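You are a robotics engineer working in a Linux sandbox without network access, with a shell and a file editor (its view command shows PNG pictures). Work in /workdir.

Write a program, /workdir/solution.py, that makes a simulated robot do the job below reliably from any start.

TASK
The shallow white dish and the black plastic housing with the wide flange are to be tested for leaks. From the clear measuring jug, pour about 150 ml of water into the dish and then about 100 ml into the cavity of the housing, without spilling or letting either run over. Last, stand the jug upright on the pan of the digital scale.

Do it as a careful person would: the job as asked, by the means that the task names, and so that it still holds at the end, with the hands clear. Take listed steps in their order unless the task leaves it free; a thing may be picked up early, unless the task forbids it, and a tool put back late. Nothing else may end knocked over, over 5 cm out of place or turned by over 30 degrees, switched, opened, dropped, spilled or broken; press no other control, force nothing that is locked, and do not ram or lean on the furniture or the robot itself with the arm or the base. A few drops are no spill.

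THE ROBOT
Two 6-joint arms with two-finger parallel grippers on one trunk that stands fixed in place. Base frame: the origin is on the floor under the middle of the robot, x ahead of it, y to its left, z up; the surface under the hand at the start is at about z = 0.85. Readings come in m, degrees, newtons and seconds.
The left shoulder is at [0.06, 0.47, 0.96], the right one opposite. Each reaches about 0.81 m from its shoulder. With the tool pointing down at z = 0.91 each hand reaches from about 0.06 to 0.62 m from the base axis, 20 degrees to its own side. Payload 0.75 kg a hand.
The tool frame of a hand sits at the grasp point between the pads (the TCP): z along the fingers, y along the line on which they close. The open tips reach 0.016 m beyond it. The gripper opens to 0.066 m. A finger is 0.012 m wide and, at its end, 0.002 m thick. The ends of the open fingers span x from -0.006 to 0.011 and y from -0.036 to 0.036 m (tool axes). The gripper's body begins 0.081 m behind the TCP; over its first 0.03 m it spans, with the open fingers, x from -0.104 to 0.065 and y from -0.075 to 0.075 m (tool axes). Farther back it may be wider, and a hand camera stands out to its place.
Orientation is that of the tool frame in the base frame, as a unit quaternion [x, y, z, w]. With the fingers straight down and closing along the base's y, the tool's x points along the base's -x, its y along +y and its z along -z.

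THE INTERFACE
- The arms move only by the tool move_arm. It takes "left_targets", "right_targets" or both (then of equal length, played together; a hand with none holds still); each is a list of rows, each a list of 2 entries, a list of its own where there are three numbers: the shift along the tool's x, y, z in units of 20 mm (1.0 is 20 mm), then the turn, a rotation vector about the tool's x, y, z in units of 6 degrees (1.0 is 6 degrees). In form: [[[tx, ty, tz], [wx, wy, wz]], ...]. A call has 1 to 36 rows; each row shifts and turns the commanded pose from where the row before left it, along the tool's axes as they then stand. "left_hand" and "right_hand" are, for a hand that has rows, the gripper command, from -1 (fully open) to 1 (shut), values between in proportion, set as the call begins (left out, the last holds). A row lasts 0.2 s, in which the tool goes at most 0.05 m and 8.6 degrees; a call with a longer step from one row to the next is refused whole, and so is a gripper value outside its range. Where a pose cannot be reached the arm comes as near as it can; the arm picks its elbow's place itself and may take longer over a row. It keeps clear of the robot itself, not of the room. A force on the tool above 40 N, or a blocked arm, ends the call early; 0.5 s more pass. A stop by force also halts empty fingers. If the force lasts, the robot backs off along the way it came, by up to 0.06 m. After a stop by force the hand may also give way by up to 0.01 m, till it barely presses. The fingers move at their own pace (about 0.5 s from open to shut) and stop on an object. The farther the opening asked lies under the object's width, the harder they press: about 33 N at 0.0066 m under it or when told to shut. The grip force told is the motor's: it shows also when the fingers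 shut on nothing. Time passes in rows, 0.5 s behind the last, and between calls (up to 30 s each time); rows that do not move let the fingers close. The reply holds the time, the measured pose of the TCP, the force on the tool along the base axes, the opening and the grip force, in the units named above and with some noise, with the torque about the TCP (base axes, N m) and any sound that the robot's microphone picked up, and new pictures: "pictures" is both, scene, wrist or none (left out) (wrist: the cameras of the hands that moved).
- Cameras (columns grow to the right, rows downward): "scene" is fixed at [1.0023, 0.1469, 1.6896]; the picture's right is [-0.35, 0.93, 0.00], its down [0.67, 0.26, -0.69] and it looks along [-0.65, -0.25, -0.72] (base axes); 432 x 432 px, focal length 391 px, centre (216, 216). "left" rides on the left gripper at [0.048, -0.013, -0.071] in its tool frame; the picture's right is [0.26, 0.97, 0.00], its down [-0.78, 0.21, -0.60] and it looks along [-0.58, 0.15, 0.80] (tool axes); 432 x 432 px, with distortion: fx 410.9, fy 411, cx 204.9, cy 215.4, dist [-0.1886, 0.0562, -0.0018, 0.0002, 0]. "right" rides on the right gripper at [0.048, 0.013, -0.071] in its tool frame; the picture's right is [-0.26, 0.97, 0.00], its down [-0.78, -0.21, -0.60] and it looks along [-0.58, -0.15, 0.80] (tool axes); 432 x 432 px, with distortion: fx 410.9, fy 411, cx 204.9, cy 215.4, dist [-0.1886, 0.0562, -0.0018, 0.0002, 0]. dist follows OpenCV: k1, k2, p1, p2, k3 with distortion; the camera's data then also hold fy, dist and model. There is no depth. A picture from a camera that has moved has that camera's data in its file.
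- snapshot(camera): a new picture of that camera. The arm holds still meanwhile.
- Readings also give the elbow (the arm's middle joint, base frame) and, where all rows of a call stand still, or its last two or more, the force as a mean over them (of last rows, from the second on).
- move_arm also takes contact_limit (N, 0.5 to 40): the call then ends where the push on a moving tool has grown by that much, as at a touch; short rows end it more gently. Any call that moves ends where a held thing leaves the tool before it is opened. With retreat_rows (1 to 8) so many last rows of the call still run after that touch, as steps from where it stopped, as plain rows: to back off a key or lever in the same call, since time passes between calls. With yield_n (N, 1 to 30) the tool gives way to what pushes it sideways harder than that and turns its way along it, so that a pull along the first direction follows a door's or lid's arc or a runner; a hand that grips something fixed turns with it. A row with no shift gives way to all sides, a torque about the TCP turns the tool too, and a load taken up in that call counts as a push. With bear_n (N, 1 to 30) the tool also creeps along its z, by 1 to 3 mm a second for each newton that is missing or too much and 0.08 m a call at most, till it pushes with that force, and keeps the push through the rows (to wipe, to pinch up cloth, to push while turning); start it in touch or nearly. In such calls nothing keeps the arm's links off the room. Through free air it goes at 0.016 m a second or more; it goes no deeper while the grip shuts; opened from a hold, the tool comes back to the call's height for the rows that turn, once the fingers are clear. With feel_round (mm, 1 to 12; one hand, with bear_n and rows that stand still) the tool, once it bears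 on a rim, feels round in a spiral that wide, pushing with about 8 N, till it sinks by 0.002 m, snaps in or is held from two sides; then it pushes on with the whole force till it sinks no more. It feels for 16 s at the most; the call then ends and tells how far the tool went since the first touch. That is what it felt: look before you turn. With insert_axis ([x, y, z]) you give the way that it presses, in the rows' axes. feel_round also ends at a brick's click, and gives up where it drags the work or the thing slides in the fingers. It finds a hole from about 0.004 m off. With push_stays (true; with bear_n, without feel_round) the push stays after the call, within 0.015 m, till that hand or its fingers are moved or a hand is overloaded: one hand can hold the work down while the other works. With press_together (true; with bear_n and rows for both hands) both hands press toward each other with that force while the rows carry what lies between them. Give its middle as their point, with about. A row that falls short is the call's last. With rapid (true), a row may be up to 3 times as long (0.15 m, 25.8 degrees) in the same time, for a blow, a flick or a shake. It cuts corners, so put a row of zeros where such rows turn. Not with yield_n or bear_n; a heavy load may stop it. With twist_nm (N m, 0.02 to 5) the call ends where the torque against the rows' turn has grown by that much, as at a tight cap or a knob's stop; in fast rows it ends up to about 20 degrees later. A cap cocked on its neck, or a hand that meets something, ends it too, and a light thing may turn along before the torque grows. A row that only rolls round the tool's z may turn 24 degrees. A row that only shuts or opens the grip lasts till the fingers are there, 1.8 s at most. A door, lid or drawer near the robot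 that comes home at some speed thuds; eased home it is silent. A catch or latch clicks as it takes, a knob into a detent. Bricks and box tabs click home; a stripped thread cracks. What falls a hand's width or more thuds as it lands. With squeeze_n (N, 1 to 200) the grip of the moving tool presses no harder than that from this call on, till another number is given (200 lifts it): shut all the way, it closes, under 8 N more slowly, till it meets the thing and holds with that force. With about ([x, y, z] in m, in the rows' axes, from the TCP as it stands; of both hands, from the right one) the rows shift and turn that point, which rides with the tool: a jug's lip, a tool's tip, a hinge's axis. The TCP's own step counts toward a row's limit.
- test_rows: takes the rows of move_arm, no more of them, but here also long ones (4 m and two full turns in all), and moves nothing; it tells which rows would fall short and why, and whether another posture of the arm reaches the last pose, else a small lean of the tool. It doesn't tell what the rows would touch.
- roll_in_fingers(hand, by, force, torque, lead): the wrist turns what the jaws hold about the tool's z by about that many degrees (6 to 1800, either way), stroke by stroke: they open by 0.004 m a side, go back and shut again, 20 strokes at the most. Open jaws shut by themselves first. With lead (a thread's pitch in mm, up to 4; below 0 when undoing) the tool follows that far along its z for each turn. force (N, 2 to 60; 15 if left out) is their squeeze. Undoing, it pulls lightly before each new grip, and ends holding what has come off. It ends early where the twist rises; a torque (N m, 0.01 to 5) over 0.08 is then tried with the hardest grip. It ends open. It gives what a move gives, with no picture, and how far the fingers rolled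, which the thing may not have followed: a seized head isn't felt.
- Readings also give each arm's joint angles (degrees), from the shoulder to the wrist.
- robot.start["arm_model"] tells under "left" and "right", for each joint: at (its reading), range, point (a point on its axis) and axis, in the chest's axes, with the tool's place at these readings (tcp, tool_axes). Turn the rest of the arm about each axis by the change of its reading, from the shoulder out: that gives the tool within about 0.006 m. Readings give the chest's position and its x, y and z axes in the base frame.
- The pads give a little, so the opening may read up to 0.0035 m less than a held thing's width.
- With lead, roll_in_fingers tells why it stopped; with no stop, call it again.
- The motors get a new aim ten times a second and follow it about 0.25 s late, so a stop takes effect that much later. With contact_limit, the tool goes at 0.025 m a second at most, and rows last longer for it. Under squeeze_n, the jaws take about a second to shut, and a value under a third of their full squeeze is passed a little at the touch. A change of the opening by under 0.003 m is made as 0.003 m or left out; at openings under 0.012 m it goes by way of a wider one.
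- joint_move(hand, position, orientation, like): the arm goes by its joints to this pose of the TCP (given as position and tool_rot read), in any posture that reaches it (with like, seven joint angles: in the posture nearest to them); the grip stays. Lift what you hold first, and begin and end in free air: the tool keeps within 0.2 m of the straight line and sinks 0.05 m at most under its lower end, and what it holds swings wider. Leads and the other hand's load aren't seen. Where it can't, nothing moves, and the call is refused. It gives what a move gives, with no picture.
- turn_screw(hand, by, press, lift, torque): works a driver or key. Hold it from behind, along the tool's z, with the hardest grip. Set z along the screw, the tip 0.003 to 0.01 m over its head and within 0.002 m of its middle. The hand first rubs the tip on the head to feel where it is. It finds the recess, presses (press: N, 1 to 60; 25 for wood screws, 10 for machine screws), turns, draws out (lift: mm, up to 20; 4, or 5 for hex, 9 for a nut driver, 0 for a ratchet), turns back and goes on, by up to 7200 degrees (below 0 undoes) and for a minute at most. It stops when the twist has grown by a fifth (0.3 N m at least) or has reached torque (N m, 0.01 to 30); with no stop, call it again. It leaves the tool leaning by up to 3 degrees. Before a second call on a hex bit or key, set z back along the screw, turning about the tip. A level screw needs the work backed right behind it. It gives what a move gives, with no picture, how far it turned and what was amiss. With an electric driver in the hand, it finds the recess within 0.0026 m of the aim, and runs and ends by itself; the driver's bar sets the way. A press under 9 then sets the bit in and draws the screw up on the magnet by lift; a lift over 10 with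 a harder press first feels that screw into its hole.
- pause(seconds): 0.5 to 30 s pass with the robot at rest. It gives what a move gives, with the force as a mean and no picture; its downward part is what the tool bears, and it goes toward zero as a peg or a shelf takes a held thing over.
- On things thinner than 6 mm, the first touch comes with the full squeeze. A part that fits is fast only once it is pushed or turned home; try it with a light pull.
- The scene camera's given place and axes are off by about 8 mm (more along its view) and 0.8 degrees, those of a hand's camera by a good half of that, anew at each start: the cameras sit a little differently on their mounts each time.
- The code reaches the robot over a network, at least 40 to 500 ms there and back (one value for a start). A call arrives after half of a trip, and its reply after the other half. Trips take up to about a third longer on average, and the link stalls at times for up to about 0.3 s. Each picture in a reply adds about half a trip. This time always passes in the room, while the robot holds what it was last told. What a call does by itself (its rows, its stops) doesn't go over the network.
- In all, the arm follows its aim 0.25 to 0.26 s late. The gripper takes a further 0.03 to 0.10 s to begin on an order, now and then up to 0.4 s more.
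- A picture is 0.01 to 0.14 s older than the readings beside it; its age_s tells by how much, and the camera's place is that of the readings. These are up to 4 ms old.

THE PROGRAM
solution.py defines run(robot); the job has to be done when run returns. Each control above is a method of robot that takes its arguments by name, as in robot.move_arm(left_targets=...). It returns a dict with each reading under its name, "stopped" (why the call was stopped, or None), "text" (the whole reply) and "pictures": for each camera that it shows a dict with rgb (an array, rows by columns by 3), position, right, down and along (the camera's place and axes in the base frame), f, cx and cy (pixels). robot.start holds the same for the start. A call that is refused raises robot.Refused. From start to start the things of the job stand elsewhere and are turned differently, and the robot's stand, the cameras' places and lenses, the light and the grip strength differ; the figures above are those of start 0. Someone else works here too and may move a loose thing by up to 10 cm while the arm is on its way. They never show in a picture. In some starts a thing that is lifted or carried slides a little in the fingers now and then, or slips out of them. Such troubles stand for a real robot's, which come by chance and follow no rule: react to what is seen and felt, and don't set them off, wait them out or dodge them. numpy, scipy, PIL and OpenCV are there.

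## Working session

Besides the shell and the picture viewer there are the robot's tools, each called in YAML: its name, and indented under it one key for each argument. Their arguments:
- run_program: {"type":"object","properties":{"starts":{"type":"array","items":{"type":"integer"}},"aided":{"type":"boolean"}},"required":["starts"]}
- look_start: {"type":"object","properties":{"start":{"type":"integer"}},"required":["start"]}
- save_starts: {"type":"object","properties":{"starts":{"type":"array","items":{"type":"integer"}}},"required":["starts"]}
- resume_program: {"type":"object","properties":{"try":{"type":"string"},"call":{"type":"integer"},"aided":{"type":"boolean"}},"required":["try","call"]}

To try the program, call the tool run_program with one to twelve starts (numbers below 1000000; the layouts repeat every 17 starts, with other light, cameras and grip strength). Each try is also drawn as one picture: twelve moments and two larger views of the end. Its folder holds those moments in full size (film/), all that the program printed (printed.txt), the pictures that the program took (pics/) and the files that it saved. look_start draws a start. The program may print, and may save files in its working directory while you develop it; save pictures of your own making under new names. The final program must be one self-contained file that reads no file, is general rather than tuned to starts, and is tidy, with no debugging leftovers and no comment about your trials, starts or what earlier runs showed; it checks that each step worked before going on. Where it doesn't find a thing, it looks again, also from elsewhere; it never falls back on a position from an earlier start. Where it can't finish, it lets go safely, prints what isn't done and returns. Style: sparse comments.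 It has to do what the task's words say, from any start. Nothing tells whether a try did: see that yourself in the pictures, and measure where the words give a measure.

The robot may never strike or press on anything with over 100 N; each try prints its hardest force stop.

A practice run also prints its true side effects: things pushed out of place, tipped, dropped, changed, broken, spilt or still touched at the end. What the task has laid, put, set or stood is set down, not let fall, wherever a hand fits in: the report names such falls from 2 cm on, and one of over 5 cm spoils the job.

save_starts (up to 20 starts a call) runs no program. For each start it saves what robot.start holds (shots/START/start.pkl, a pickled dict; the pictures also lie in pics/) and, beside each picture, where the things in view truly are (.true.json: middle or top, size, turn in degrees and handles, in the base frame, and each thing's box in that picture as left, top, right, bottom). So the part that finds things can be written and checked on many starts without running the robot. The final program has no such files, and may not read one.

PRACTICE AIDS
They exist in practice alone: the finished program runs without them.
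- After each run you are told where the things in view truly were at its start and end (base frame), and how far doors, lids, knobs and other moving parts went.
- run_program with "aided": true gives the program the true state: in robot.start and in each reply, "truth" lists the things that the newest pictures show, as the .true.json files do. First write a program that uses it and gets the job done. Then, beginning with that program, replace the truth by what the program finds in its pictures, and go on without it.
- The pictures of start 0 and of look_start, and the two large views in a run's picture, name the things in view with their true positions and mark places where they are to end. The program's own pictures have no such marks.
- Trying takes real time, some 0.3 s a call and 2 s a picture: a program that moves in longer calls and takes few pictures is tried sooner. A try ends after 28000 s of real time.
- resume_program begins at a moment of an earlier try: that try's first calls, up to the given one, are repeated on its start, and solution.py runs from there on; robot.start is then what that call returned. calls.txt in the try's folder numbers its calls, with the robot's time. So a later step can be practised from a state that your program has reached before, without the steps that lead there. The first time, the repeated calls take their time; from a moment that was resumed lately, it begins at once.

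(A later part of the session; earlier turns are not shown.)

```bash
cd /workdir; cat src/e_job.py
```

```text
# ---------------------------------------------------------------- the job

BENCH = frame(origin=[0.485, -0.06, TABLE])
STAND = np.array([0.115, 0, PLATE])
UP = np.array([0, 0, 1.0])
OTHER = {"left": "right", "right": "left"}
# Ways to hold the jug: the hand, degrees round the rim from the handle, and the fingers' lean.
HOLDS = [(side, way * around, lean) for side in OTHER for way in (-1, 1)
         for around, lean in ((35, 0), (35, 12), (35, 24), (57, 35))]
COMFORTABLE = 0.45
CLOSE_ENOUGH = 8
JUG_MASS = 0.16
# The jug may truly be tipped this many degrees farther than the arm reads.
TILT_DOUBT = 5.0
# Degrees short of pouring at which the jug comes and goes.
HOVER = 12.0
# New water shows this many degrees later in a vessel that is already wet.
WET_DELAY = 1.2
# Between steeply leaning fingers the jug tips on by this many degrees for each metre that they close.
CREEP = 3600
LIP_ERRORS = grid(*[around(0.06, 0.002)] * 3)


@dataclass
class Post:
    """A place from which the free hand reads the level, and what its camera's pose is off by there."""
    tool: np.ndarray
    correction: np.ndarray = None


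def rest_pose(side):
    return frame(DOWN, [0.27, 0.9 * SHOULDER[side][1], 1.15])


def step_back(course):
    return 0.015 * UP - 0.045 * toward(course)


def grip_of(hold):
    return rim_grip(*hold[1:])


class Job:
    def __init__(self, robot):
        self.robot = robot
        self.arms = {side: Arm(robot, side) for side in OTHER}
        self.lenses = {side: View(robot.start["pictures"][side], side) for side in OTHER}
        self.places = {}
        self.drift, self.drift_sought = np.zeros(3), False
        self.hold = self.grip = self.first_grip = self.jolt = self.width = None
        self.volume = self.aiming = self.skew = self.home = None
        self.gauged = False
        self.posts, self.misfits, self.failed_courses = {}, [], []
        self.first_picture = View(robot.start["pictures"]["scene"], "scene")

    @property
    def holder(self):
        return self.arms[self.hold[0]]

    @property
    def observer(self):
        return self.arms[OTHER[self.hold[0]]]

    @property
    def way(self):
        return self.hold[0], self.grip

    @property
    def free_sides(self):
        return [side for side in OTHER if not self.hold or side != self.hold[0]]

    # ------------------------------------------------------------ moving

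    def balls(self, side):
        arm = self.arms[side]
        return np.c_[arm_hull(side, np.nan_to_num(joints(side, arm.aim))), LINK_RADII]

    def room(self, side, bare=False):
        """What that arm must avoid; bare leaves out the jug and the other arm."""
        drums = [(*pose[:2, 3], kind.radius, pose[2, 3] + kind.top)
                 for kind, pose in self.places.items() if not (bare and kind is JUG)]
        if len(self.places) + bool(self.hold) < 4 and not bare:
            drums.append((*BENCH[:2, 3], 0.65, TABLE + JUG.top))
        balls = [] if bare else list(self.balls(OTHER[side]))
        if self.hold and self.hold[0] != side and not bare:
            balls += [(*apply(self.holder.aim @ inv(self.grip), z * UP), 0.075) for z in (0.04, 0.11)]
        return Room(side, drums, balls)

    def travel(self, arm, goal):
        if np.all(np.less(distance(arm.aim, goal), (0.001, 0.3))):
            return
        room, start = self.room(arm.side), joints(arm.side, arm.aim)
        corners = route(start, [joints(arm.side, goal)], np.array([15, 20, 20, 20, 20, 20.0]),
                        lambda q: room.safety(q, wider=DISPLACED))
        if corners is None:
            raise Setback(f"no free way for the {arm.side} arm")
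        arm.follow(paced(lambda share: links(arm.side, bezier(corners, share))[2], 0.045, 8),
                   **{arm.side + "_hand": -1})

    def rest(self, arm):
        self.travel(arm, rest_pose(arm.side))

    def carry(self, goal):
        arm, grip = self.holder, self.grip
        start, end = state_of(arm.aim @ inv(grip)), state_of(goal)
        end[3] = start[3] + wrap(end[3] - start[3])
        other_way = end - [0, 0, 0, 360 * np.sign(end[3] - start[3]), 0, 0]
        steepest = max(start[5], end[5], 25)

        def safety(states):
            jugs = jug_at(states)
            room_to_slide = np.maximum(room.gap(apply(jugs, JUG_HULL), 0.0, 0.0) / 0.07, 0.4)
            return np.min([room.safety_along(jugs @ grip, jugs, DISPLACED), room_to_slide,
                           (steepest + 2 - np.abs(states[..., 5])) / 2], 0)

        for make_way in (False, True):
            if make_way:
                self.rest(self.observer)
            room = self.room(arm.side)
            corners = route(start, [end, other_way], np.array([0.08, 0.08, 0.05, 30, 1e-3, 10]), safety)
            if corners is not None and (make_way or safety(bezier(corners, np.linspace(0, 1, 25))).min() > 0.1):
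                break
        if corners is None:
            raise Setback("no free way for the jug")
        arm.follow(paced(lambda share: jug_at(bezier(corners, share)) @ grip, 0.028, 7))
        self.check_grip()

    def has_jug(self):
        return 0.0012 < self.holder.width < 0.012

    def check_grip(self):
        if not self.has_jug():
            raise Setback("the jug is not between the fingers")
        tipped = CREEP * (self.width - self.holder.width) * (self.hold[2] > 30)
        self.grip, self.width = frame(rot_y(tipped) @ self.grip[:3, :3], self.grip[:3, 3]), self.holder.width

    # ------------------------------------------------------------ looking

    def view(self, camera):
        return View(self.robot.snapshot(camera=camera)["pictures"][camera], camera)

    def vantages(self, side, points, elevations, aways, wish=None, apart=0.3, count=3):
        """Tool poses, best first and unlike each other, from which that hand's camera sees the points."""
        middle = (points.min(0) + points.max(0)) / 2
        cells = grid(range(0, 360, 15), elevations, aways, range(0, 360, 20))
        ways = (rot_z(cells[:, 0]) @ rot_y(-cells[:, 1]))[..., 0]
        tools = aimed(side, middle + cells[:, 2:3] * ways, middle, cells[:, 3])
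        q = joints(side, tools)
        safety = self.room(side).safety(q)
        if not np.any(safety > 0.3):
            return []
        cells, ways, tools, q, safety = (a[safety > 0.3] for a in (cells, ways, tools, q, safety))
        scores = (4 * in_sight(self.lenses[side], tools, points, self.balls(OTHER[side])) + 0.5 * safety
                  - np.abs(cells[:, 1] - elevations[0]) / 60 - 3 * np.abs(cells[:, 2] - aways[0])
                  - np.abs(q - joints(side, self.arms[side].aim)).max(1) / 500)
        if wish:
            scores += wish(ways)
        return list(tools[peaks(scores, ways, count, apart)])

    def look(self, side, tool):
        self.travel(self.arms[side], tool)
        return self.view(side)

    def seen_from_above(self, kind, guess, half):
        """Fits of a thing in the scene picture that are worth a closer look, as poses with their quality."""
        fits = search(self.view("scene"), kind, shifted(guess, self.drift), (*half, 0))
        return [(shifted(levelled(fit), -self.drift), fit.quality) for fit in fits if fit.quality > 0.6 * kind.sure]

    def settled(self, view, kind, guess, half):
        """The place of a thing that a hand's camera shows near a guess, standing on what is under it; or None."""
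        for fit in search(view, kind, guess, half, lean=5 * (kind.name == JUG.name)):
            found, turn_shows = fit.quality > kind.sure, kind is not JUG or spout_shows(fit)
            if kind is JUG and fit.quality > 0.5:
                whole = fit_water(fit, 0)
                found = fit.quality + whole.support[1:].mean() > 1.05
                fit = whole if whole.support.min() > 0.4 else fit
            place = levelled(fit)
            if not turn_shows:
                if JUG not in self.places or norm((place - self.places[JUG])[:2, 3]) > 0.035:
                    continue
                place = frame(self.places[JUG][:3, :3], place[:3, 3])
            height = place[2, 3] - (self.surface_under(place) if kind.name == JUG.name else TABLE)
            if found and abs(height) < (0.019 if kind is JUG else 0.035):
                return shifted(place, (np.clip(height, -0.005, 0.005) * (kind is JUG) - height) * UP)
        return None

    def seen_by_hand(self, kind, spot):
        """A thing near a spot as the nearest free hand's camera sees it, or None."""
        side = min(self.free_sides, key=lambda side: norm(spot - SHOULDER[side]))
        if not self.hold:
            self.make_way(OTHER[side], spot)
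        points = spot + np.vstack([circle(0.06, 0, 8), circle(kind.radius, kind.top, 12)])
        for tool in self.vantages(side, points, (55, 45, 65), (0.35, 0.41))[:2]:
            place = self.settled(self.look(side, tool), kind, frame(origin=spot), (0.15, 0.15, 0.03))
            if place is not None:
                return place
        return None

    def survey(self):
        for kind in (JUG, SCALE, DISH, HOUSING):
            fit = search(self.first_picture, kind, BENCH, (0.215, 0.56, 0))[0]
            if fit.quality > kind.sure:
                self.places[kind] = levelled(fit)
        for kind in (JUG, SCALE, DISH, HOUSING):
            if kind not in self.places:
                self.find(kind)
        self.home = self.places[JUG][:3, 3]

    def find(self, kind):
        """Look where the thing was, then where the scene picture hints, then all over the bench."""
        last = [self.places[kind][:3, 3]] if kind in self.places else []

        def spots():
            yield from last
            yield from (pose[:3, 3] for pose, _ in self.seen_from_above(kind, BENCH, (0.215, 0.56)))
            yield from (np.array([x, y, TABLE]) for x in (0.38, 0.56) for y in (-0.42, -0.21, 0, 0.21, 0.4))

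        if kind is not JUG:
            for pose, quality in self.seen_from_above(kind, BENCH, (0.215, 0.56))[:1]:
                if quality > kind.sure:
                    self.places[kind] = pose
                    return
        for spot in spots():
            place = self.seen_by_hand(kind, spot)
            if place is not None:
                self.places[kind] = place
                return
        raise Failure(f"the {kind.name} was not found")

    def make_way(self, side, spot):
        if min(norm(ball[:2] - spot[:2]) for ball in self.balls(side)) < 0.35:
            self.rest(self.arms[side])

    # ------------------------------------------------------------ taking and leaving the jug

    def ease_standing(self, side, grip, jugs):
        """How well that hand and grip take or leave a jug that stands at these poses."""
        room, lifted = self.room(side, bare=True), shifted(jugs, 0.065 * UP)
        return np.minimum(room.safety(joints(side, jugs @ grip)), room.safety(joints(side, lifted @ grip), lifted))

    def best_standing(self, spot, *ways):
        """The turn of the jug on a spot that suits all these hands and grips, and how well it does."""
        yaws = np.arange(0, 360, 10.0)
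        jugs = frame(rot_z(yaws), spot)
        ease = np.min([self.ease_standing(*way, jugs) for way in ways], 0)
        turning = np.abs(wrap(yaws - state_of(self.jug())[3])) if self.hold else 0
        index = np.argmax(ease - turning / 1000)
        return ease[index], jugs[index]

    def jug(self):
        return self.holder.pose @ inv(self.grip)

    def has_slid(self):
        if self.first_grip is None:
            return False
        now, first = self.grip[2], self.first_grip[2]
        shallow = now[3] > min(first[3] + 0.009, grip_of(self.hold)[2, 3] + 0.017)
        return shallow or self.jolt > 4.5 or angle_between(now[:3], first[:3]) > 9

    def take_up(self, merit):
        """Get the jug firmly into the hand and grip that suit best what comes next."""
        def suits(enough):
            return self.hold and not self.has_slid() and merit(*self.way) > enough

        if suits(max(COMFORTABLE - 0.08 * len(self.misfits), 0.1)):
            return
        merits = {hold: merit(hold[0], grip_of(hold)) for hold in HOLDS}
        worth = {hold: min(value, 0.75) - (value < 0.05) - (hold[2] / 68) ** 2 - 0.08 * self.misfits.count(hold)
                 for hold, value in merits.items()}
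        best = max(worth, key=worth.get)
        if merits[best] < 0.05:
            raise Failure("the place is out of reach")
        enough = max(min(merits[best] - 0.25, COMFORTABLE) - 0.08 * len(self.misfits), 0.04)
        if self.hold and self.gauged and not self.has_slid() and not suits(enough) and merits[self.hold] > enough:
            self.misfits.append(self.hold)
        tried = []
        for _ in range(8):
            if suits(enough):
                return
            if self.hold:
                self.set_down(self.best_standing(STAND, self.way, (best[0], grip_of(best)))[1])
            ease = {hold: self.ease_standing(hold[0], grip_of(hold), self.places[JUG]) for hold in HOLDS}
            usable = [hold for hold in HOLDS if ease[hold] > 0.25]
            if not usable:
                raise Failure("the jug is out of reach")
            tried.append(max(usable, key=lambda hold: max(worth[hold], -0.3) + 0.3 * ease[hold] - 0.002 * hold[2]
                             - 0.3 * max(tried.count(hold) - 1, 0)))
            self.pick(tried[-1])
        raise Setback("no suitable grip on the jug")

    def sight_jug(self, hold):
        """Look at the standing jug from close by, with the hand turned much as it will grip."""
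        (side, round_rim, lean), known = hold, self.places[JUG]
        cells = grid(around(0.14, 0.02), around(0.14, 0.02), (0.09, 0.11, 0.14), (0, 1, 2))
        grips = np.array([rim_grip(round_rim, share * lean) for share in (1, 0.6, 0.2)])
        shifts = cells[:, :3]
        tools = shifted(known @ grips[cells[:, 3].astype(int)], shifts)
        scores = (in_sight(self.lenses[side], tools, apply(known, RIM_LINE[::3])) - norm(shifts, axis=1)
                  + 3 * np.minimum(self.room(side).safety(joints(side, tools)) - 0.4, 0) - 0.003 * lean * cells[:, 3])
        for tool in tools[peaks(scores, shifts, 2, 0.06)]:
            place = self.settled(self.look(side, tool), JUG, known, (0.07, 0.07, 0.025))
            if place is not None:
                apart = (known - place)[:3, 3] * [1, 1, 0]
                self.places[JUG] = shifted(place, 0.3 * apart * (norm(apart) < 0.035))
                return True
        return False

    def pick(self, hold):
        """Take the jug by its rim. Comes back empty-handed if the jug stands elsewhere than thought."""
        arm, grip = self.arms[hold[0]], grip_of(hold)
        self.make_way(OTHER[arm.side], self.places[JUG][:3, 3])
        for glance in range(2):
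            thought = self.places[JUG]
            if not self.sight_jug(hold):
                return self.find(JUG)
            standing = self.places[JUG]
            shift, angle = distance(standing, thought)
            if shift > 0.05 or angle > 25:
< truncated lines 321-479 >
...ide]] - place) + np.array([-25, 0, 25])
            cameras = place + 0.29 * toward(bearings) + 0.33 * UP, [self.first_picture.pose[:3, 3]]
            hulls = arm_hull(side, np.nan_to_num(q))
            shown = np.mean([np.max([lip_shows(eye, jugs, hulls).mean(1) for eye in eyes], 0) for eyes in cameras], 0)
            merit = np.maximum(merit + shown - 1, merit * (0.1 + 0.23 * shown))
        change = np.minimum(np.abs(wrap(courses - former.course)), 40) if former else 0
        mishaps = sum(np.abs(wrap(courses - course)) < 25 for course in self.failed_courses)
        index = np.argmax(merit + 0.2 * safety.mean(1) - 10 * leeways - change / 200 - 0.08 * mishaps - (merit < 0.04))
        return Plan(mouths[index], courses[index], merit[index] - 4 * leeways[index])

    def check_places(self, target):
        """Look whether the target, or the housing that could be in the way, has been moved."""
        view = self.view("scene")
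        for kind in dict.fromkeys((target, HOUSING)):
            known = self.places[kind][:3, 3]
            fit = max((search(view, kind, frame(origin=known + self.drift), (half, half, 0))[0] for half in (0, 0.13)),
                      key=lambda fit: fit.quality)
            place, allowed = shifted(levelled(fit), -self.drift), 0.012 if kind is target else 0.03
            if fit.quality < (0.45 if norm(place[:3, 3] - known) < allowed else kind.sure):
                if kind is not target:
                    continue
                place, allowed = self.seen_by_hand(kind, known), 0.03
                if place is None:
                    raise Setback(f"the {kind.name} was lost from sight")
            if norm(place[:3, 3] - known) > allowed:
                self.places[kind] = place
                raise Setback(f"the {kind.name} has been moved")

    def housing_skew(self, views):
        """What takes the places that the arm knows to those that a camera sees, going by the housing; or None."""
        known, fixed = self.places[HOUSING], views[0].camera == "scene"
        guess, half = (shifted(known, self.drift), (0.01, 0.01, 0)) if fixed else (known, (0.06, 0.06, 0.04))
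        fit = max((search(view, HOUSING, guess, half, 2, lean=5 * (not fixed))[0] for view in views),
                  key=lambda fit: fit.quality)
        known, seen = known @ FLANGE, fit.pose @ FLANGE
        lean = np.zeros(3) if fixed else np.cross(known[:3, 2], seen[:3, 2])
        if fit.quality < (0.5 if fixed else 0.7) or norm(lean) > 0.17:
            return None
        return frame(turn(lean), seen[:3, 3]) @ frame(origin=-known[:3, 3])

    def sight_lip(self, course, expected):
        """For each camera that can tell, its line of sight and how well each of LIP_ERRORS suits its pictures."""
        arm, pictures, jugs, sightings = self.holder, [], [], []
        for way in (1, -1):
            arm.line(shifted(arm.aim, way * step_back(course)), 0.012)
            pictures.append([self.view(camera) for camera in ("scene", self.observer.side)])
            jugs.append(shifted(self.jug(), expected))
        lip, hand = apply(jugs[1], LIP), arm_hull(arm.side, np.nan_to_num(joints(arm.side, arm.pose))) + expected
        for views in zip(*pictures):
            skew = self.skew = self.housing_skew(views)
            if skew is not None:
                chart = lip_chart(views, skew @ jugs, np.c_[apply(skew, hand), LINK_RADII + 0.008])
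                places = views[1].locate(apply(skew, lip + LIP_ERRORS))
                sightings.append((unit(apply(skew, lip) - views[1].pose[:3, 3]),
                                  map_coordinates(chart, places.T[::-1], order=1)))
        return sightings

    def lip_error(self, course, expected):
        """How far the lip truly lies off its read place, where two lines of sight meet."""
        jug, hull = shifted(self.jug(), expected), self.balls(self.holder.side)[:, :3] + expected
        points = np.vstack([apply(jug, NEAR_LIP), apply(self.places[HOUSING] @ FLANGE, circle(0.07, 0, 12))])
        scene = unit(self.first_picture.pose[:3, 3] - points.mean(0))

        def wish(ways):
            return 2 * lip_shows(points.mean(0) + 0.36 * ways, jug, hull) - 3 * np.maximum(ways @ scene - 0.4, 0)

        sightings = []
        for tool in self.vantages(self.observer.side, points, (42, 50, 34, 58), (0.36, 0.33, 0.42), wish, 0.45):
            self.travel(self.observer, tool)
            sightings += self.sight_lip(course, expected)
            meetings = []
            for (ray, scores), (other_ray, other_scores) in combinations(sightings, 2):
                index = np.argmax(scores + other_scores)
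                both = scores[index], other_scores[index]
                if ray @ other_ray < 0.85 and min(both) > 0.45 and scores.max() + other_scores.max() < sum(both) + 0.15:
                    meetings.append((sum(both), index))
            if meetings:
                return expected + LIP_ERRORS[max(meetings)[1]]
        raise Setback("the lip could not be made out over the housing")

    def aim_lip(self, course, above):
        """Bring the lip to where it would be with the tool above the housing, till a fresh look confirms it."""
        arm, errors = self.holder, []
        for allowed in (0.01, 0.011, 0.015, 0.018, 0.02):
            expected = self.aiming
            arm.settle(shifted(above, -expected), 0.003, 1.5, 1)
            errors.append(self.lip_error(course, expected))
            self.aiming = np.median(errors, 0)
            if norm(errors[-1] - expected) < allowed:
                return
        raise Setback("the lip could not be brought over the housing")

    def lookout(self, vessel, plan):
        """A watch on the vessel, or None if no camera has a clear view of where the water will come."""
        place, black = self.places[vessel.kind], vessel.kind is HOUSING
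        if black:
            if self.skew is None:
                return None
            view, skew, inside = self.view(self.observer.side), self.skew, apply(place @ FLANGE, ring(0.04, -0.005))
            path = plan.mouth + grid([-0.01, 0, 0.01], [-0.01, 0, 0.01], [0.05, 0.06, 0.07])
        else:
            view, skew, inside = self.view("scene"), frame(origin=self.drift), apply(place, ring(0.085, 0))
            path = plan.mouth + grid(around(0.03, 0.015), around(0.03, 0.015), [0]) - 0.013 * toward(plan.course)
        lookout, path = Lookout(view, apply(skew, inside), black), apply(skew, path)
        hand = apply(skew, self.balls(self.holder.side)[:, :3])
        shown = lookout.plain[view.pixels(view.locate(path))[:2]] & unhidden(view.pose[:3, 3], path, hand, LINK_RADII)
        return lookout if shown.mean() > 0.35 else None

    def pour(self, vessel, plan, goal, lag, early):
        """Tip the jug over the vessel till goal is left in it, and back. Returns the tool's pose at the steepest.

        The jug trails its read tilt by lag at least. Unless early is None, the first water tells by how much.
        """
        arm, onset = self.holder, tilt_for(self.volume)
        hover = onset - HOVER
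        above = shifted(vessel.poses(plan.mouth, plan.course, hover), vessel.headroom * UP)
        self.carry(shifted(above, -self.aiming))
        self.check_places(vessel.kind)
        if vessel.kind is HOUSING:
            self.aim_lip(plan.course, above @ self.grip)
        self.check_grip()
        grip = self.grip

        def tools(tilts):
            return shifted(vessel.poses(plan.mouth, plan.course, tilts), -self.aiming) @ grip

        arm.line(arm.aim @ inv(arm.pose) @ tools(hover), 0.012, 3.0)
        arm.settle(tools(hover), 0.002, 1.0, 2)
        lead, asked, self.gauged = arm.aim @ inv(arm.pose), onset + lag - 1.5, False
        try:
            arm.follow(lead @ tools(np.linspace(hover, asked, int(asked - hover) + 2)))
            lookout = early is not None and self.lookout(vessel, plan)
            last = onset + max(lag, TILT_DOUBT) + 5 if vessel.kind is HOUSING else tilt_for(goal) + lag - 0.5
            while lookout and asked < last:
                before, asked = tilt_of(self.jug()), asked + 0.5
                arm.follow([lead @ tools(asked)])
                if lookout.sees_water(self.view(lookout.camera)):
                    lag = max(lag, (before + tilt_of(self.jug())) / 2 + early - onset)
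                    break
            for caution in (0.4, 0, 0, 0):
                self.check_grip()
                short = tilt_for(goal) + lag - tilt_of(self.jug()) - caution
                if short > 0.2:
                    asked += short
                    arm.follow(lead @ tools(np.linspace(asked - short, asked, int(short / vessel.pace) + 2)[1:]))
            arm.follow([arm.aim] * 12)
            return arm.pose
        finally:
            reached = min(tilt_of(inv(lead) @ arm.aim @ inv(grip)), asked)
            back = tools(np.r_[np.arange(reached, hover, -2.0), [min(hover, reached)] * 4])
            rise = np.minimum(0.008 * np.arange(len(back)), 0.03)
            arm.follow(shifted(arm.aim @ inv(back[0]) @ back, np.outer(rise, UP)))

    def fill(self, vessel):
        """Pour in steps that do not overshoot, learning from each level how far the jug trails its read tilt."""
        first = hold = plan = None
        shaken, pours, self.misfits, self.failed_courses = False, 0, [], []
        for _ in range(22):
            try:
                if shaken:
                    self.recover()
                    self.find(vessel.kind)
                    hold, shaken = None, False
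                if self.hold and not self.gauged:
                    self.measure()
                if first and self.gauged and first - self.volume > vessel.amount - CLOSE_ENOUGH - min(pours - 1, 2):
                    print(f"{vessel.kind.name}: {first - self.volume:.0f} ml")
                    return
                self.take_up(lambda *way: self.pour_plan(vessel, *way, first or self.volume or 330).merit)
                if not self.gauged:
                    continue
                first = first or self.volume
                if first < vessel.amount:
                    raise Failure("there is too little water")
                if hold != self.hold:
                    hold, lag, plan, self.aiming = self.hold, -TILT_DOUBT, None, np.zeros(3)
                former, plan = plan, self.pour_plan(vessel, *self.way, first, plan)
                if former:
                    lag = max(lag - abs(wrap(plan.course - former.course)) / 15, -TILT_DOUBT)
                watch = vessel.kind is HOUSING or first - self.volume < CLOSE_ENOUGH
                early = vessel.early - WET_DELAY * (pours > 0) if watch else None
                top = self.pour(vessel, plan, first - vessel.amount - 2 * min(pours, 5), lag, early)
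                before, pours = self.grip, pours + 1
                self.measure()
                first = max(first, (first + self.volume) / 2)
                reached = min(tilt_of(top @ inv(self.grip)), tilt_of(top @ inv(before)))
                lag = max(lag, reached - tilt_for(self.volume))
            except Setback as setback:
                print(f"again: {setback}")
                self.failed_courses += [plan.course] if plan else []
                shaken, plan = True, None
        raise Failure("too many attempts")

    def recover(self):
        """Bring the jug back upright over the stand, or open a hand that has lost it."""
        if self.hold and not self.has_jug():
            self.release()
        if self.hold:
            arm, self.gauged = self.holder, False
            away = 0.01 * UP + 0.008 * unit((SHOULDER[arm.side] - arm.aim[:3, 3]) * [1, 1, 0])
            arm.follow(shifted(arm.aim, np.outer([1, 2, 3, 3.7, 4], away)))
            self.make_way(self.observer.side, STAND)
            self.carry(shifted(self.best_standing(STAND, self.way)[1], 0.045 * UP))

    def stand_on_scale(self):
        def standing(*way):
            return self.best_standing(apply(self.places[SCALE], PAN), way)

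        self.misfits = []
        for attempt in range(6):
            try:
                if attempt:
                    self.recover()
                    self.find(SCALE)
                if self.hold and not self.gauged:
                    self.measure()
                self.take_up(lambda *way: standing(*way)[0])
                arm, goal = self.holder, standing(*self.way)[1]
                self.make_way(self.observer.side, goal[:3, 3])
                self.carry(shifted(goal, 0.05 * UP))
                self.check_places(SCALE)
                self.lower(goal)
                self.release()
                self.rest(arm)
                self.check_places(SCALE)
                if self.on_pan():
                    return
                raise Setback("the jug does not stand on the pan")
            except Setback as setback:
                print(f"again: {setback}")
        raise Failure("too many attempts")

    def on_pan(self):
        left = self.places[JUG]
        fit = search(self.view("scene"), WEIGHED, shifted(left, self.drift), (0.03, 0.03, 0), 2, range(-16, 17, 8))[0]
        if fit.quality > WEIGHED.sure:
            place = shifted(levelled(fit, left[2, 3]), -self.drift)
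        else:
            place = self.seen_by_hand(WEIGHED, left[:3, 3])
        if place is None:
            self.find(JUG)
        else:
            self.places[JUG] = frame(left[:3, :3], place[:3, 3])
        return np.abs(apply(inv(self.places[SCALE]), self.places[JUG][:3, 3]) - PAN)[:2].max() < 0.04

    def give_up(self):
        def set_aside():
            if self.hold:
                spots = (self.home, apply(self.places[SCALE], PAN), STAND)
                standings = [self.best_standing(spot, self.way) for spot in spots]
                self.set_down(max(standings, key=lambda standing: min(standing[0], 0.2))[1])

        def let_go():
            if self.hold and self.jug()[2, 3] < self.surface_under(self.jug()) + 0.03 and tilt_of(self.jug()) < 15:
                self.release()

        def withdraw():
            for arm in self.arms.values():
                if not self.hold:
                    self.rest(arm)

        for step in (self.recover, set_aside, let_go, withdraw):
            try:
                step()
            except (Failure, self.robot.Refused) as failure:
                print(f"while letting go: {failure}")


def run(robot):
    job = Job(robot)
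    steps = [("finding the things", job.survey),
             ("pouring into the dish", lambda: job.fill(VESSELS[0])),
             ("pouring into the housing", lambda: job.fill(VESSELS[1])),
             ("standing the jug on the scale", job.stand_on_scale)]
    for index, (_, step) in enumerate(steps):
        try:
            step()
        except (Failure, robot.Refused) as failure:
            job.give_up()
            print(f"Not done ({failure}): " + ", ".join(name for name, _ in steps[index:]))
            return
    print("Done.")
```

```bash
cd /workdir; sed -n 320,481p src/e_job.py
```

```text
            if shift > 0.05 or angle > 25:
                return
            before = self.scene_drift(standing)
            above = shifted(standing @ grip, 0.075 * UP)
            self.travel(arm, above)
            arm.settle(above, 0.004, 2.0, 1)
            after = self.scene_drift(standing)
            if before is None and after is None and not self.drift_sought:
                return self.drift_by_hand()
            if before is None or after is None:
                unmoved = (glance and shift < 0.01) or self.rim_is_below(arm, standing)
            else:
                unmoved = norm(after - before) < 0.007
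            if unmoved:
                break
        else:
            return
        for drift in (before, after):
            if drift is not None:
                self.take_drift(drift)
        arm.line(arm.aim @ inv(arm.pose) @ standing @ grip, 0.015)
        arm.settle(standing @ grip, 0.004, 2.0, 1)
        arm.grip(0.0)
        self.hold, self.grip, self.width, self.first_grip, self.gauged = hold, grip, arm.width, None, False
        del self.places[JUG]
        self.check_grip()
        arm.line(shifted(arm.aim, 0.065 * UP), 0.012)
        self.check_grip()

    def rim_is_below(self, arm, standing):
        fit = search(self.view(arm.side), JUG, standing, (0.01, 0.01, 0.01), 1, range(1))[0]
        return fit.support[0] > 0.55 and norm(apply(fit.pose, RIM) - apply(standing, RIM)) < 0.02

    def scene_drift(self, standing):
        """How far the scene camera sees the standing jug off the place that the arm knows, or None."""
        surface = self.surface_under(standing)
        guess = shifted(standing, (surface - standing[2, 3]) * UP)
        fit = search(self.view("scene"), JUG, guess, (0.04, 0.04, 0), 2, range(-16, 17, 8))[0]
        if fit.quality < 0.55:
            return None
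        eye, rim = fit.view.pose[:3, 3], apply(fit.pose, RIM)
        return eye + (rim - eye) * (eye[2] - surface - RIM[2]) / (eye - rim)[2] - apply(guess, RIM)

    def drift_by_hand(self):
        """Where the jug is hidden from the scene camera, compare its view of other things with a hand's."""
        drifts = []
        for kind in (SCALE, DISH):
            place = self.seen_by_hand(kind, self.places[kind][:3, 3])
            if place is not None:
                drifts += [self.drift + (pose - place)[:3, 3]
                           for pose, quality in self.seen_from_above(kind, place, (0.06, 0.06))[:1] if quality > 0.5]
        self.take_drift(np.mean(drifts or [self.drift], 0))

    def take_drift(self, drift):
        for kind in self.places.keys() - {JUG}:
            self.places[kind] = shifted(self.places[kind], self.drift - drift)
        self.drift, self.drift_sought = drift, True

    def lower(self, standing):
        """Let the held jug down in short steps till the hand no longer follows."""
        arm, stalls = self.holder, 0
        arm.settle(shifted(standing, 0.032 * UP) @ self.grip, 0.004, 1.5, 1)
        arm.line(shifted(arm.aim, -0.009 * UP), 0.006)
        for _ in range(9):
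            before = arm.pose[2, 3]
            arm.line(shifted(arm.aim, -0.007 * UP), 0.004)
            stalls = stalls + 1 if before - arm.pose[2, 3] < 0.0035 else 0
            if stalls > (self.jug()[2, 3] > standing[2, 3] + 0.014):
                return
        raise Setback("the jug did not come to rest")

    def surface_under(self, jug):
        if SCALE in self.places and np.all(np.abs(apply(inv(self.places[SCALE]), jug[:3, 3])[:2]) < [0.085, 0.11]):
            return TABLE + SCALE.top
        return PLATE if jug[0, 3] < 0.21 else TABLE

    def release(self):
        arm, left = self.holder, self.jug()
        arm.grip(0.066)
        self.hold = None
        self.places[JUG] = frame(rot_z(heading(left[:3, 0])), [*left[:2, 3], self.surface_under(left)])
        arm.line(shifted(arm.pose, 0.09 * UP))

    def set_down(self, standing):
        self.make_way(self.observer.side, standing[:3, 3])
        self.carry(shifted(standing, 0.045 * UP))
        self.lower(standing)
        self.release()

    # ------------------------------------------------------------ measuring and pouring

    def measure(self):
        """Hold the jug upright before the other hand's camera. Read the level and how the jug sits in the fingers."""
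        arm, side = self.holder, self.observer.side
        inward = heading(STAND - SHOULDER[arm.side])
        shown = frame(rot_z(inward + 180 - self.hold[1]), STAND + 0.045 * UP)
        if self.posts.get(self.hold):
            self.travel(self.observer, self.posts[self.hold][0].tool)
        self.carry(shown)
        arm.settle(shown @ self.grip, 0.004, 1.5, 1)
        if not self.posts.get(self.hold):
            points = apply(shown, np.vstack([circle(0.05, 0, 8), circle(0.07, RIM[2], 12)]))
            tools = self.vantages(side, points, (40, 35, 45), (0.29, 0.33), lambda ways: 3 * ways @ toward(inward))
            self.posts[self.hold] = [Post(tool) for tool in tools]
        readings = []
        for post in self.posts[self.hold]:
            view, guess, spans = self.look(side, post.tool), self.jug(), [((0.04, 0.04, 0.035), 10)]
            if post.correction is not None:
                guess, spans = inv(post.correction) @ guess, spans + [((0.006, 0.006, 0), 3)]
            rims = [search(view, JUG, guess, half, 4, range(-16, 17, 8), lean)[0] for half, lean in spans]
            fit = max((fit_water(rim, 16) for rim in rims), key=lambda fit: fit.support.sum())
            if fit.support.mean() > 0.66 and fit.support.min() > 0.4:
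                readings.append((post, fit))
        if not readings:
            del self.posts[self.hold]
            self.misfits.append(self.hold)
            if self.misfits.count(self.hold) > 1:
                self.set_down(self.best_standing(STAND, self.way)[1])
            raise Setback("the water level could not be read")
        self.volume, self.gauged = np.median([volume_at(fit.shape[0]) for _, fit in readings]), True
        self.follow_slide(readings)

    def follow_slide(self, readings):
        """First readings take the jug's lean from the water and its height from the finger; later ones track it."""
        tool = self.holder.pose
        seen = [post.correction @ fit.pose for post, fit in readings if post.correction is not None]
        if seen:
            jug = mean_pose(seen)
        else:
            fits, meant = [fit for _, fit in readings], grip_of(self.hold)
            jug = mean_pose([plumb(fit) for fit in fits])
            pinched = rot_z(heading(self.jug()[:3, 0]) - heading(jug[:3, 0])) @ self.grip[:3, 3]
            pinched[2] = meant[2, 3] + finger_height(fits, meant)
            jug = shifted(jug, tool[:3, 3] - apply(jug, pinched))
        for post, fit in readings:
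            if post.correction is None:
                post.correction = jug @ inv(fit.pose)
        expected, self.grip, self.width = self.grip, inv(jug) @ tool, self.holder.width
        self.jolt = angle_between(expected[2, :3], self.grip[2, :3])
        if self.first_grip is None:
            self.first_grip, self.jolt = self.grip, 0

    def pour_plan(self, vessel, side, grip, volume, former=None):
        """The best way to pour from that volume with that grip. A wide vessel is poured into on its near side."""
        place = self.places[vessel.kind][:3, 3]
        tilts = np.linspace(tilt_for(volume) - HOVER, tilt_for(volume - vessel.amount) + TILT_DOUBT, 7)
        courses, leeways = grid(np.arange(0, 360, 10.0), vessel.leeways).T
        inward, ways = unit((SHOULDER[side] - place) * [1, 1, 0]), toward(courses)
        mouths = place + leeways[:, None] * (inward - np.minimum(ways @ inward, 0)[:, None] * ways)
        jugs = np.array([vessel.poses(mouth, course, tilts) for mouth, course in zip(mouths, courses)])
        if vessel.kind is HOUSING:
            backed = shifted(jugs[:, 0], step_back(courses) + vessel.headroom * UP)
            jugs = np.concatenate([backed[:, None], jugs], 1)
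        q = joints(side, jugs @ grip)
        safety = self.room(side, bare=True).safety_along(jugs @ grip, shifted(jugs, 0.02 * UP))
        ease = (16 - strain(side, q, apply(jugs, 0.05 * UP), JUG_MASS + volume / 1000)) / 5
        swing = np.nan_to_num(np.ptp(q, axis=1).max(1))
        merit = np.minimum(np.minimum(safety, ease).min(1), 0.8) - np.maximum(swing - 40, 0) / 200
        if vessel.kind is HOUSING:
            bearings = heading(SHOULDER[OTHER[side]] - place) + np.array([-25, 0, 25])
            cameras = place + 0.29 * toward(bearings) + 0.33 * UP, [self.first_picture.pose[:3, 3]]
            hulls = arm_hull(side, np.nan_to_num(q))
```

```bash
cd /workdir; cat src/b2_things.py; cat /tmp/lev.py; cat /tmp/sv.py; ls runs/040_start240/pics | head -80; ls runs/040_start230 runs/040_start230/pics
```

```text
# ---------------------------------------------------------------- things

RIM, LIP = np.array([0, 0, 0.144]), np.array([-0.071, 0, 0.144])
FLOOR, FLOOR_RADIUS, TAPER = 0.003, 0.0487, 0.068
PAN = np.array([0, 0.018, 0.018])
FLANGE = frame(rot_y(14.3), [0, 0, 0.076])
RING = circle(1.0, 0.0, 72)
SPOUT = 0.0116 * np.exp(-(np.arccos(-RING[:, 0]) / 0.3) ** 2)
RIM_LINE = RING * (0.059 + SPOUT)[:, None] + RIM
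NEAR_LIP = RIM_LINE[26:47:2]


def ring(radius, z):
    return RING * radius + [0, 0, z]


SHELL = [ring(0.0497, 0), ring(0.0563, 0.1), RIM_LINE]


def rectangle(x, y, z, corner, count):
    """A loop of evenly spaced points with half sides x and y."""
    arcs = circle(corner, z, 32)
    arcs[:, :2] += np.sign(circle(1, 0, 32) @ rot_z(-1))[:, :2] * [x - corner, y - corner]
    arcs = np.vstack([arcs, arcs[:1]])
    length = np.r_[0, np.cumsum(norm(np.diff(arcs, axis=0), axis=1))]
    at = (np.arange(count) + 0.5) / count * length[-1]
    return np.stack([np.interp(at, length, column) for column in arcs.T], 1)


def facing(eye):
    return RING[:, :2] @ unit(eye[:2])


def rim_contours(eye):
    return [Contour(RIM_LINE, RIDGE, 0.025)]


def water_contours(eye, level, slope_x=0.0, slope_y=0.0):
    z = level + (FLOOR_RADIUS + TAPER * (level - FLOOR)) * (RING[:, :2] @ [slope_x, slope_y])
    edge = RING * (FLOOR_RADIUS + TAPER * (z - FLOOR))[:, None] + np.outer(z, [0, 0, 1])
    return [Contour(edge, MATT, 0.025, facing(eye) < -0.3), Contour(edge, DARK, 0.025, facing(eye) > 0.5)]


def floor_contours(eye):
    return [Contour(ring(FLOOR_RADIUS, FLOOR), BRIGHT, 0.025, facing(eye) > 0.4)]


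def jug_contours(eye, *water):
    return rim_contours(eye) + floor_contours(eye) + water_contours(eye, *water)


def weighed_contours(eye):
    return rim_contours(eye) + [Contour(SHELL[0], DARK, 0.05, facing(eye) > -0.2)]


def dish_contours(eye):
    wall_shows = RING[:, :2] @ eye[:2] - 0.094 > 0.27 * (eye[2] - 0.022)
    return [Contour(np.where(wall_shows[:, None], ring(0.088, 0), ring(0.094, 0.022)), BRIGHT, 0.3)]


def housing_contours(eye, every=1):
    return [Contour(apply(FLANGE, ring(0.04, -0.005)[::every]), DARK, 0.12),
            Contour(apply(FLANGE, ring(0.0677, 0)[::every]), BRIGHT, 0.06)]


def scale_contours(eye):
    return [Contour(rectangle(0.085, 0.11, 0.018, 0.015, 72), BRIGHT, 0.15),
            Contour(circle(0.009, 0.018, 16) + [0.055, -0.086, 0], DARK, 0.15)]


def edge(start, end, count):
    return Contour(np.linspace([*start, 0], [*end, 0], count + 2), DARK, 0.1, slice(1, -1))


# The wedge of a finger, with the middle of its tip as the origin.
FINGER = [edge((-0.016, 0.03), (-0.005, 0), 9), edge((-0.005, 0), (0.005, 0), 5), edge((0.005, 0), (0.016, 0.03), 9)]


@dataclass(eq=False)
class Kind:
    """How a thing is looked for: a rough outline with its yaws, then its contours with theirs."""
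    name: str
    outline: list
    rough_yaws: range
    contours: object
    yaws: range
    radius: float
    top: float
    pixel: float
    tolerance: float
    sure: float


JUG = Kind("jug", [Contour(circle(0.06, RIM[2], 24), RIDGE, 0.025)], range(1),
           rim_contours, range(0, 360, 8), 0.105, 0.146, 0.0007, 1.2, 0.62)
WEIGHED = replace(JUG, outline=JUG.outline + [Contour(SHELL[0][::4], DARK, 0.05)], contours=weighed_contours,
                  pixel=0.001, tolerance=1.5, sure=0.5)
DISH = Kind("dish", [Contour(circle(0.093, 0.018, 24), BRIGHT, 0.3)], range(1),
            dish_contours, range(1), 0.095, 0.022, 0.0026, 2.0, 0.55)
HOUSING = Kind("housing", housing_contours(None, 4), range(0, 360, 45),
               housing_contours, range(0, 360, 15), 0.085, 0.1, 0.002, 1.5, 0.6)
SCALE = Kind("scale", [Contour(rectangle(0.085, 0.11, 0.018, 0.015, 24), BRIGHT, 0.15)], range(0, 180, 10),
             scale_contours, range(0, 360, 5), 0.135, 0.02, 0.0026, 1.3, 0.65)


def volume_at(level):
    """Millilitres in the jug with the water that high on its axis."""
    radius = FLOOR_RADIUS + TAPER * (level - FLOOR)
    return 0.95e6 * np.pi * (radius ** 3 - FLOOR_RADIUS ** 3) / (3 * TAPER)


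def varied(pose, top, cells):
    """Poses shifted by the first three columns, then yawed and leant about their top by the rest."""
    pivot = frame(origin=[0, 0, top])
    turns = frame(rot_x(cells[:, 4]) @ rot_y(cells[:, 5]) @ rot_z(cells[:, 3]))
    return shifted(pose @ pivot @ turns @ inv(pivot), cells[:, :3])


def search(view, kind, guess, half, count=3, yaws=None, lean=0):
    """Fits of a thing within half (x, y, z) and lean degrees of a guessed pose, best first."""
    eye, free = view.pose[:3, 3], view.camera != "scene"
    away = norm(apply(guess, [0, 0, kind.top]) - eye)
    view = view.scaled(kind.pixel, away)
    step = 4.5 * away / view.focal[0]
    deep = 18 * step * away
    cells = grid(around(half[0], step), around(half[1], step), around(free * half[2], deep),
                 kind.rough_yaws, around(lean, 5), around(lean, 5))
    roughs = varied(guess, kind.top, cells)
    near = grid(around(step, step / 2), around(step, step / 2), around(free * deep / 2, deep / 2),
                yaws or kind.yaws, *[around(min(lean, 3), 3)] * 2)

    def fitted(pose):
        return refine(view, kind.contours, pose, pose, *((3.0, 0.03) if free else (0.5, 0.01)),
                      tolerance=kind.tolerance)

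    found = []
    for rough in roughs[peaks(scan(view, kind.outline, roughs), cells * [1, 1, 0.6, 0, 0.002, 0.002], count, 0.02)]:
        ray = unit(apply(rough, [0, 0, kind.top]) - eye)
        poses = shifted(varied(rough, kind.top, near * [1, 1, 0, 1, 1, 1]), near[:, 2:3] * ray)
        scores = scan(view, kind.contours(apply(inv(rough), eye)), poses, 2)
        best = max(map(fitted, poses[peaks(scores, toward(near[:, 3]), 4, 0.15)]), key=lambda fit: fit.quality)
        if kind is SCALE:
            best = max(best, fitted(best.pose @ frame(rot_z(180))), key=lambda fit: fit.quality)
        found.append(best)
    return sorted(found, key=lambda fit: -fit.quality)


def spout_shows(fit):
    spout = Contour(RIM_LINE, RIDGE, 0.025, slice(31, 42))
    _, _, trust, _, offset = match(fit.view, spout, inv(fit.view.pose) @ fit.pose, 2.7)
    return np.mean(trust * (np.abs(offset) < 1.2)) > 0.5


def fit_water(rim, steepest):
    """From a fitted rim, the whole jug with its level and the slope of the water in it."""
    view, eye = rim.view, apply(inv(rim.pose), rim.view.pose[:3, 3])
    leans = grid([0], [0], [0], [0], around(3, 0.5), around(3, 0.5))
    poses = varied(rim.pose, RIM[2], leans)
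    floors = scan(view, floor_contours(eye), poses, 1) - 0.005 * np.sum(leans ** 2, 1)
    levels = np.arange(FLOOR + 0.002, 0.085, 0.0012)
    slopes = grid([0], [0], [0], [0], around(steepest, 2), around(steepest, 2))
    cells = grid(levels, np.tan(np.radians(around(steepest, 2))), np.tan(np.radians(around(steepest, 2))))
    fits = []
    for pose in poses[peaks(floors, leans, 2, 1.2)]:
        water = np.concatenate([scan(view, water_contours(eye, z), varied(pose, z, slopes), 1) for z in levels])
        for level, across, along in cells[peaks(water, cells * [1, 0.04, 0.04], 2, 0.003)]:
            sd = 0.002 + 0.01 * steepest
            fits.append(refine(view, jug_contours, pose, rim.pose, 3.0, shape=(level, -along, across),
                               shape_sd=(0.01, sd, sd), reaches=(3, 3, 2, 2, 1.5, 1.5)))
    return max(fits, key=lambda fit: fit.support.sum())


def silhouette(view, jug):
    mask = np.zeros(view.gray.shape, np.uint8)
    for rings in zip(SHELL, SHELL[1:]):
        corners = view.locate(apply(jug, np.vstack(rings)))
        cv2.fillConvexPoly(mask, cv2.convexHull(np.rint(16 * corners).astype(np.int32)), 1, shift=4)
    return mask


def metres_from(view, point):
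    """For each pixel, how far beside the point it looks."""
    (rows, cols), (u, v) = np.indices(view.gray.shape), view.locate(point)
    return np.hypot(cols - u, rows - v) * norm(point - view.pose[:3, 3]) / view.focal[0]


def brightened(before, after, point):
    """1 where glass has come into the picture, 0 where not or only a shadow has left, a half where it can't show."""
    centre = after.locate(point)
    shift = np.c_[np.eye(2), centre - before.locate(point)]
    old = cv2.warpAffine(before.gray, shift, before.gray.shape[::-1], borderMode=cv2.BORDER_REPLICATE)
    change = cv2.GaussianBlur(after.gray - old, (0, 0), 0.8)
    change -= np.median(change)
    full = np.percentile(np.r_[change[metres_from(after, point) < 0.05], 0], 88)
    glass = np.interp(change, (max(0.04, 0.35 * full), max(0.12, 0.6 * full)), (0, 1))
    blind = (old > np.median(old) + 0.6) | (after.free == 0)
    return np.where(blind, np.maximum(glass, 0.5), glass).astype(np.float32)


def lip_chart(views, jugs, hand):
    """How well each pixel suits the lip, from two pictures between which the jug has come forward."""
    view, lip = views[1], apply(jugs[1], LIP)
    centre, per_metre = view.locate(lip), view.focal[0] / norm(lip - view.pose[:3, 3])
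    glass = brightened(*views, lip)
    weight = np.exp(-0.5 * (metres_from(view, lip) / 0.045) ** 2)
    for ball in hand:
        weight[metres_from(view, ball[:3]) < ball[3]] = 0
    half, band, charts = int(0.1 * per_metre), disc(int(0.014 * per_metre)), []
    for angles in grid(*[around(5, 5)] * 3):
        turned = frame(turn(np.radians(angles)), LIP) @ frame(origin=-LIP)
        old, new = (silhouette(view, jug @ turned) for jug in jugs)
        inside = new > old
        outside = cv2.dilate(inside.astype(np.uint8), band) > (old | new)
        kernel = sum(sign * weight * part / (np.sum(weight * part) + (0.008 * per_metre) ** 2)
                     for sign, part in ((1, inside), (-1, outside)))
        kernel = cv2.getRectSubPix(kernel.astype(np.float32), (2 * half + 1,) * 2, tuple(centre))
        charts.append(cv2.filter2D(glass, -1, kernel) - 0.0003 * angles @ angles)
    return np.max(charts, 0)


class Lookout:
    """Watches the plain inside of a vessel for the first water, which is brighter than black and darker than white."""

    def __init__(self, view, inside, black):
        self.camera, self.sign = view.camera, 1 if black else -1
        self.band, self.step, self.margin = (0.55, 0.4, disc(3)) if black else (0.12, 0.028, disc(2))
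        self.inside = np.zeros(view.gray.shape, np.uint8)
        cv2.fillConvexPoly(self.inside, cv2.convexHull(np.rint(view.locate(inside)).astype(np.int32)), 1)
        self.inside &= view.free & (np.max(view.picture["rgb"], 2) < 255)
        self.remember(view)

    def remember(self, view):
        self.level = self.sign * cv2.GaussianBlur(view.gray, (0, 0), 0.8)
        plainest = np.percentile(np.r_[self.level[self.inside > 0], np.inf], 10, method="lower")
        plain = self.level < min(plainest + self.band, np.median(self.level) - 0.5)
        self.plain = cv2.erode(self.inside & plain, self.margin) > 0

    def sees_water(self, view):
        level, plain = self.level, self.plain
        self.remember(view)
        rise = self.level - cv2.dilate(level, disc(1)) - np.median(self.level - level)
        return np.sum(plain & (rise > self.step)) >= 5
import sys,json,glob,numpy as np
from PIL import Image
sys.path.insert(0,'/workdir')
from solution import *
def load(run,name):
    d=json.load(open(f'{run}/pics/{name}.json')); d['rgb']=np.array(Image.open(f'{run}/pics/{name}.png').convert('RGB')); return View(d,name.split('_')[1])
run=sys.argv[1]
for name in sys.argv[2:]:
    v=load(run,name)
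    guess=frame(origin=STAND+0.045*UP)
    rim=search(v,JUG,guess,(0.04,0.04,0.035),4,None,10)[0]
    f=fit_water(rim,16)
    print(name,'V %.1f'%volume_at(f.shape[0]),np.round(f.support,2),'slope',np.round(np.degrees(f.shape[1:]),1),'pos',np.round(apply(f.pose,RIM)*1000),'yaw %.0f'%heading(f.pose[:3,0]),'tilt %.1f'%tilt_of(f.pose))
import sys,json,glob,numpy as np
from PIL import Image
sys.path.insert(0,'/workdir')
from solution import *
np.set_printoptions(precision=1,suppress=True)
def load(run,name):
    d=json.load(open(f'{run}/pics/{name}.json')); d['rgb']=np.array(Image.open(f'{run}/pics/{name}.png').convert('RGB')); return View(d,name.split('_')[1])
run='runs/038_start223'
v=load(run,'000_scene'); print(v.pose[:3,3]*1000,v.focal)
truth=dict(jug=[0.443-0.015*np.cos(np.radians(47)),-0.46-0.015*np.sin(np.radians(47))],dish=[0.549,-0.12],housing=[0.4+0.01,0.102],scale=[0.325,-0.125])
for kind in (JUG,SCALE,DISH,HOUSING):
    F=search(v,kind,BENCH,(0.215,0.56,0)); f=F[0]; p=levelled(f)
    print(kind.name,'q %.2f'%f.quality,f.support,'err',1000*(p[:2,3]-truth[kind.name]),'yaw %.0f'%heading(p[:3,0]))
for name in ('145_scene','148_scene','253_scene','255_scene'):
    g=frame(origin=STAND); f=search(load(run,name),JUG,g,(0.05,0.05,0),2)[0]; print(name,'%.2f'%f.quality,1000*(f.pose[:3,3]-STAND))
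for name in ('007_scene','010_scene'):
    g=frame(origin=[*truth['jug'],TABLE]); f=search(load(run,name),JUG,g,(0.05,0.05,0),2)[0]; print(name,'%.2f'%f.quality,1000*(f.pose[:3,3]-g[:3,3]))
for name in ('262_scene','275_scene','276_scene'):
    for f in search(load(run,name),SCALE,frame(origin=[0.325,-0.125,TABLE]),(0.13,0.13,0))[:1]: print(name,'%.2f'%f.quality,f.support,1000*(levelled(f)[:2,3]-truth['scale']),'yaw %.0f'%heading(f.pose[:3,0]))
000_left.json
000_left.png
000_right.json
000_right.png
000_scene.json
000_scene.png
003_right.json
003_right.png
004_scene.json
004_scene.png
006_scene.json
006_scene.png
018_scene.json
018_scene.png
033_scene.json
033_scene.png
035_right.json
035_right.png
036_scene.json
036_scene.png
039_scene.json
039_scene.png
040_right.json
040_right.png
042_right.json
042_right.png
043_scene.json
043_scene.png
046_scene.json
046_scene.png
058_scene.json
058_scene.png
074_scene.json
074_scene.png
076_right.json
076_right.png
077_scene.json
077_scene.png
080_scene.json
080_scene.png
081_right.json
081_right.png
100_scene.json
100_scene.png
102_right.json
102_right.png
103_scene.json
103_scene.png
106_scene.json
106_scene.png
126_scene.json
126_scene.png
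128_right.json
128_right.png
129_scene.json
129_scene.png
132_scene.json
132_scene.png
150_scene.json
150_scene.png
152_right.json
152_right.png
153_scene.json
153_scene.png
156_scene.json
156_scene.png
157_right.json
157_right.png
175_scene.json
175_scene.png
177_right.json
177_right.png
178_scene.json
178_scene.png
181_scene.json
181_scene.png
198_scene.json
198_scene.png
200_right.json
200_right.png
runs/040_start230:
calls.txt
film
film.png
pics
printed.txt
solution.py

runs/040_start230/pics:
000_left.json
000_left.png
000_right.json
000_right.png
000_scene.json
000_scene.png
```

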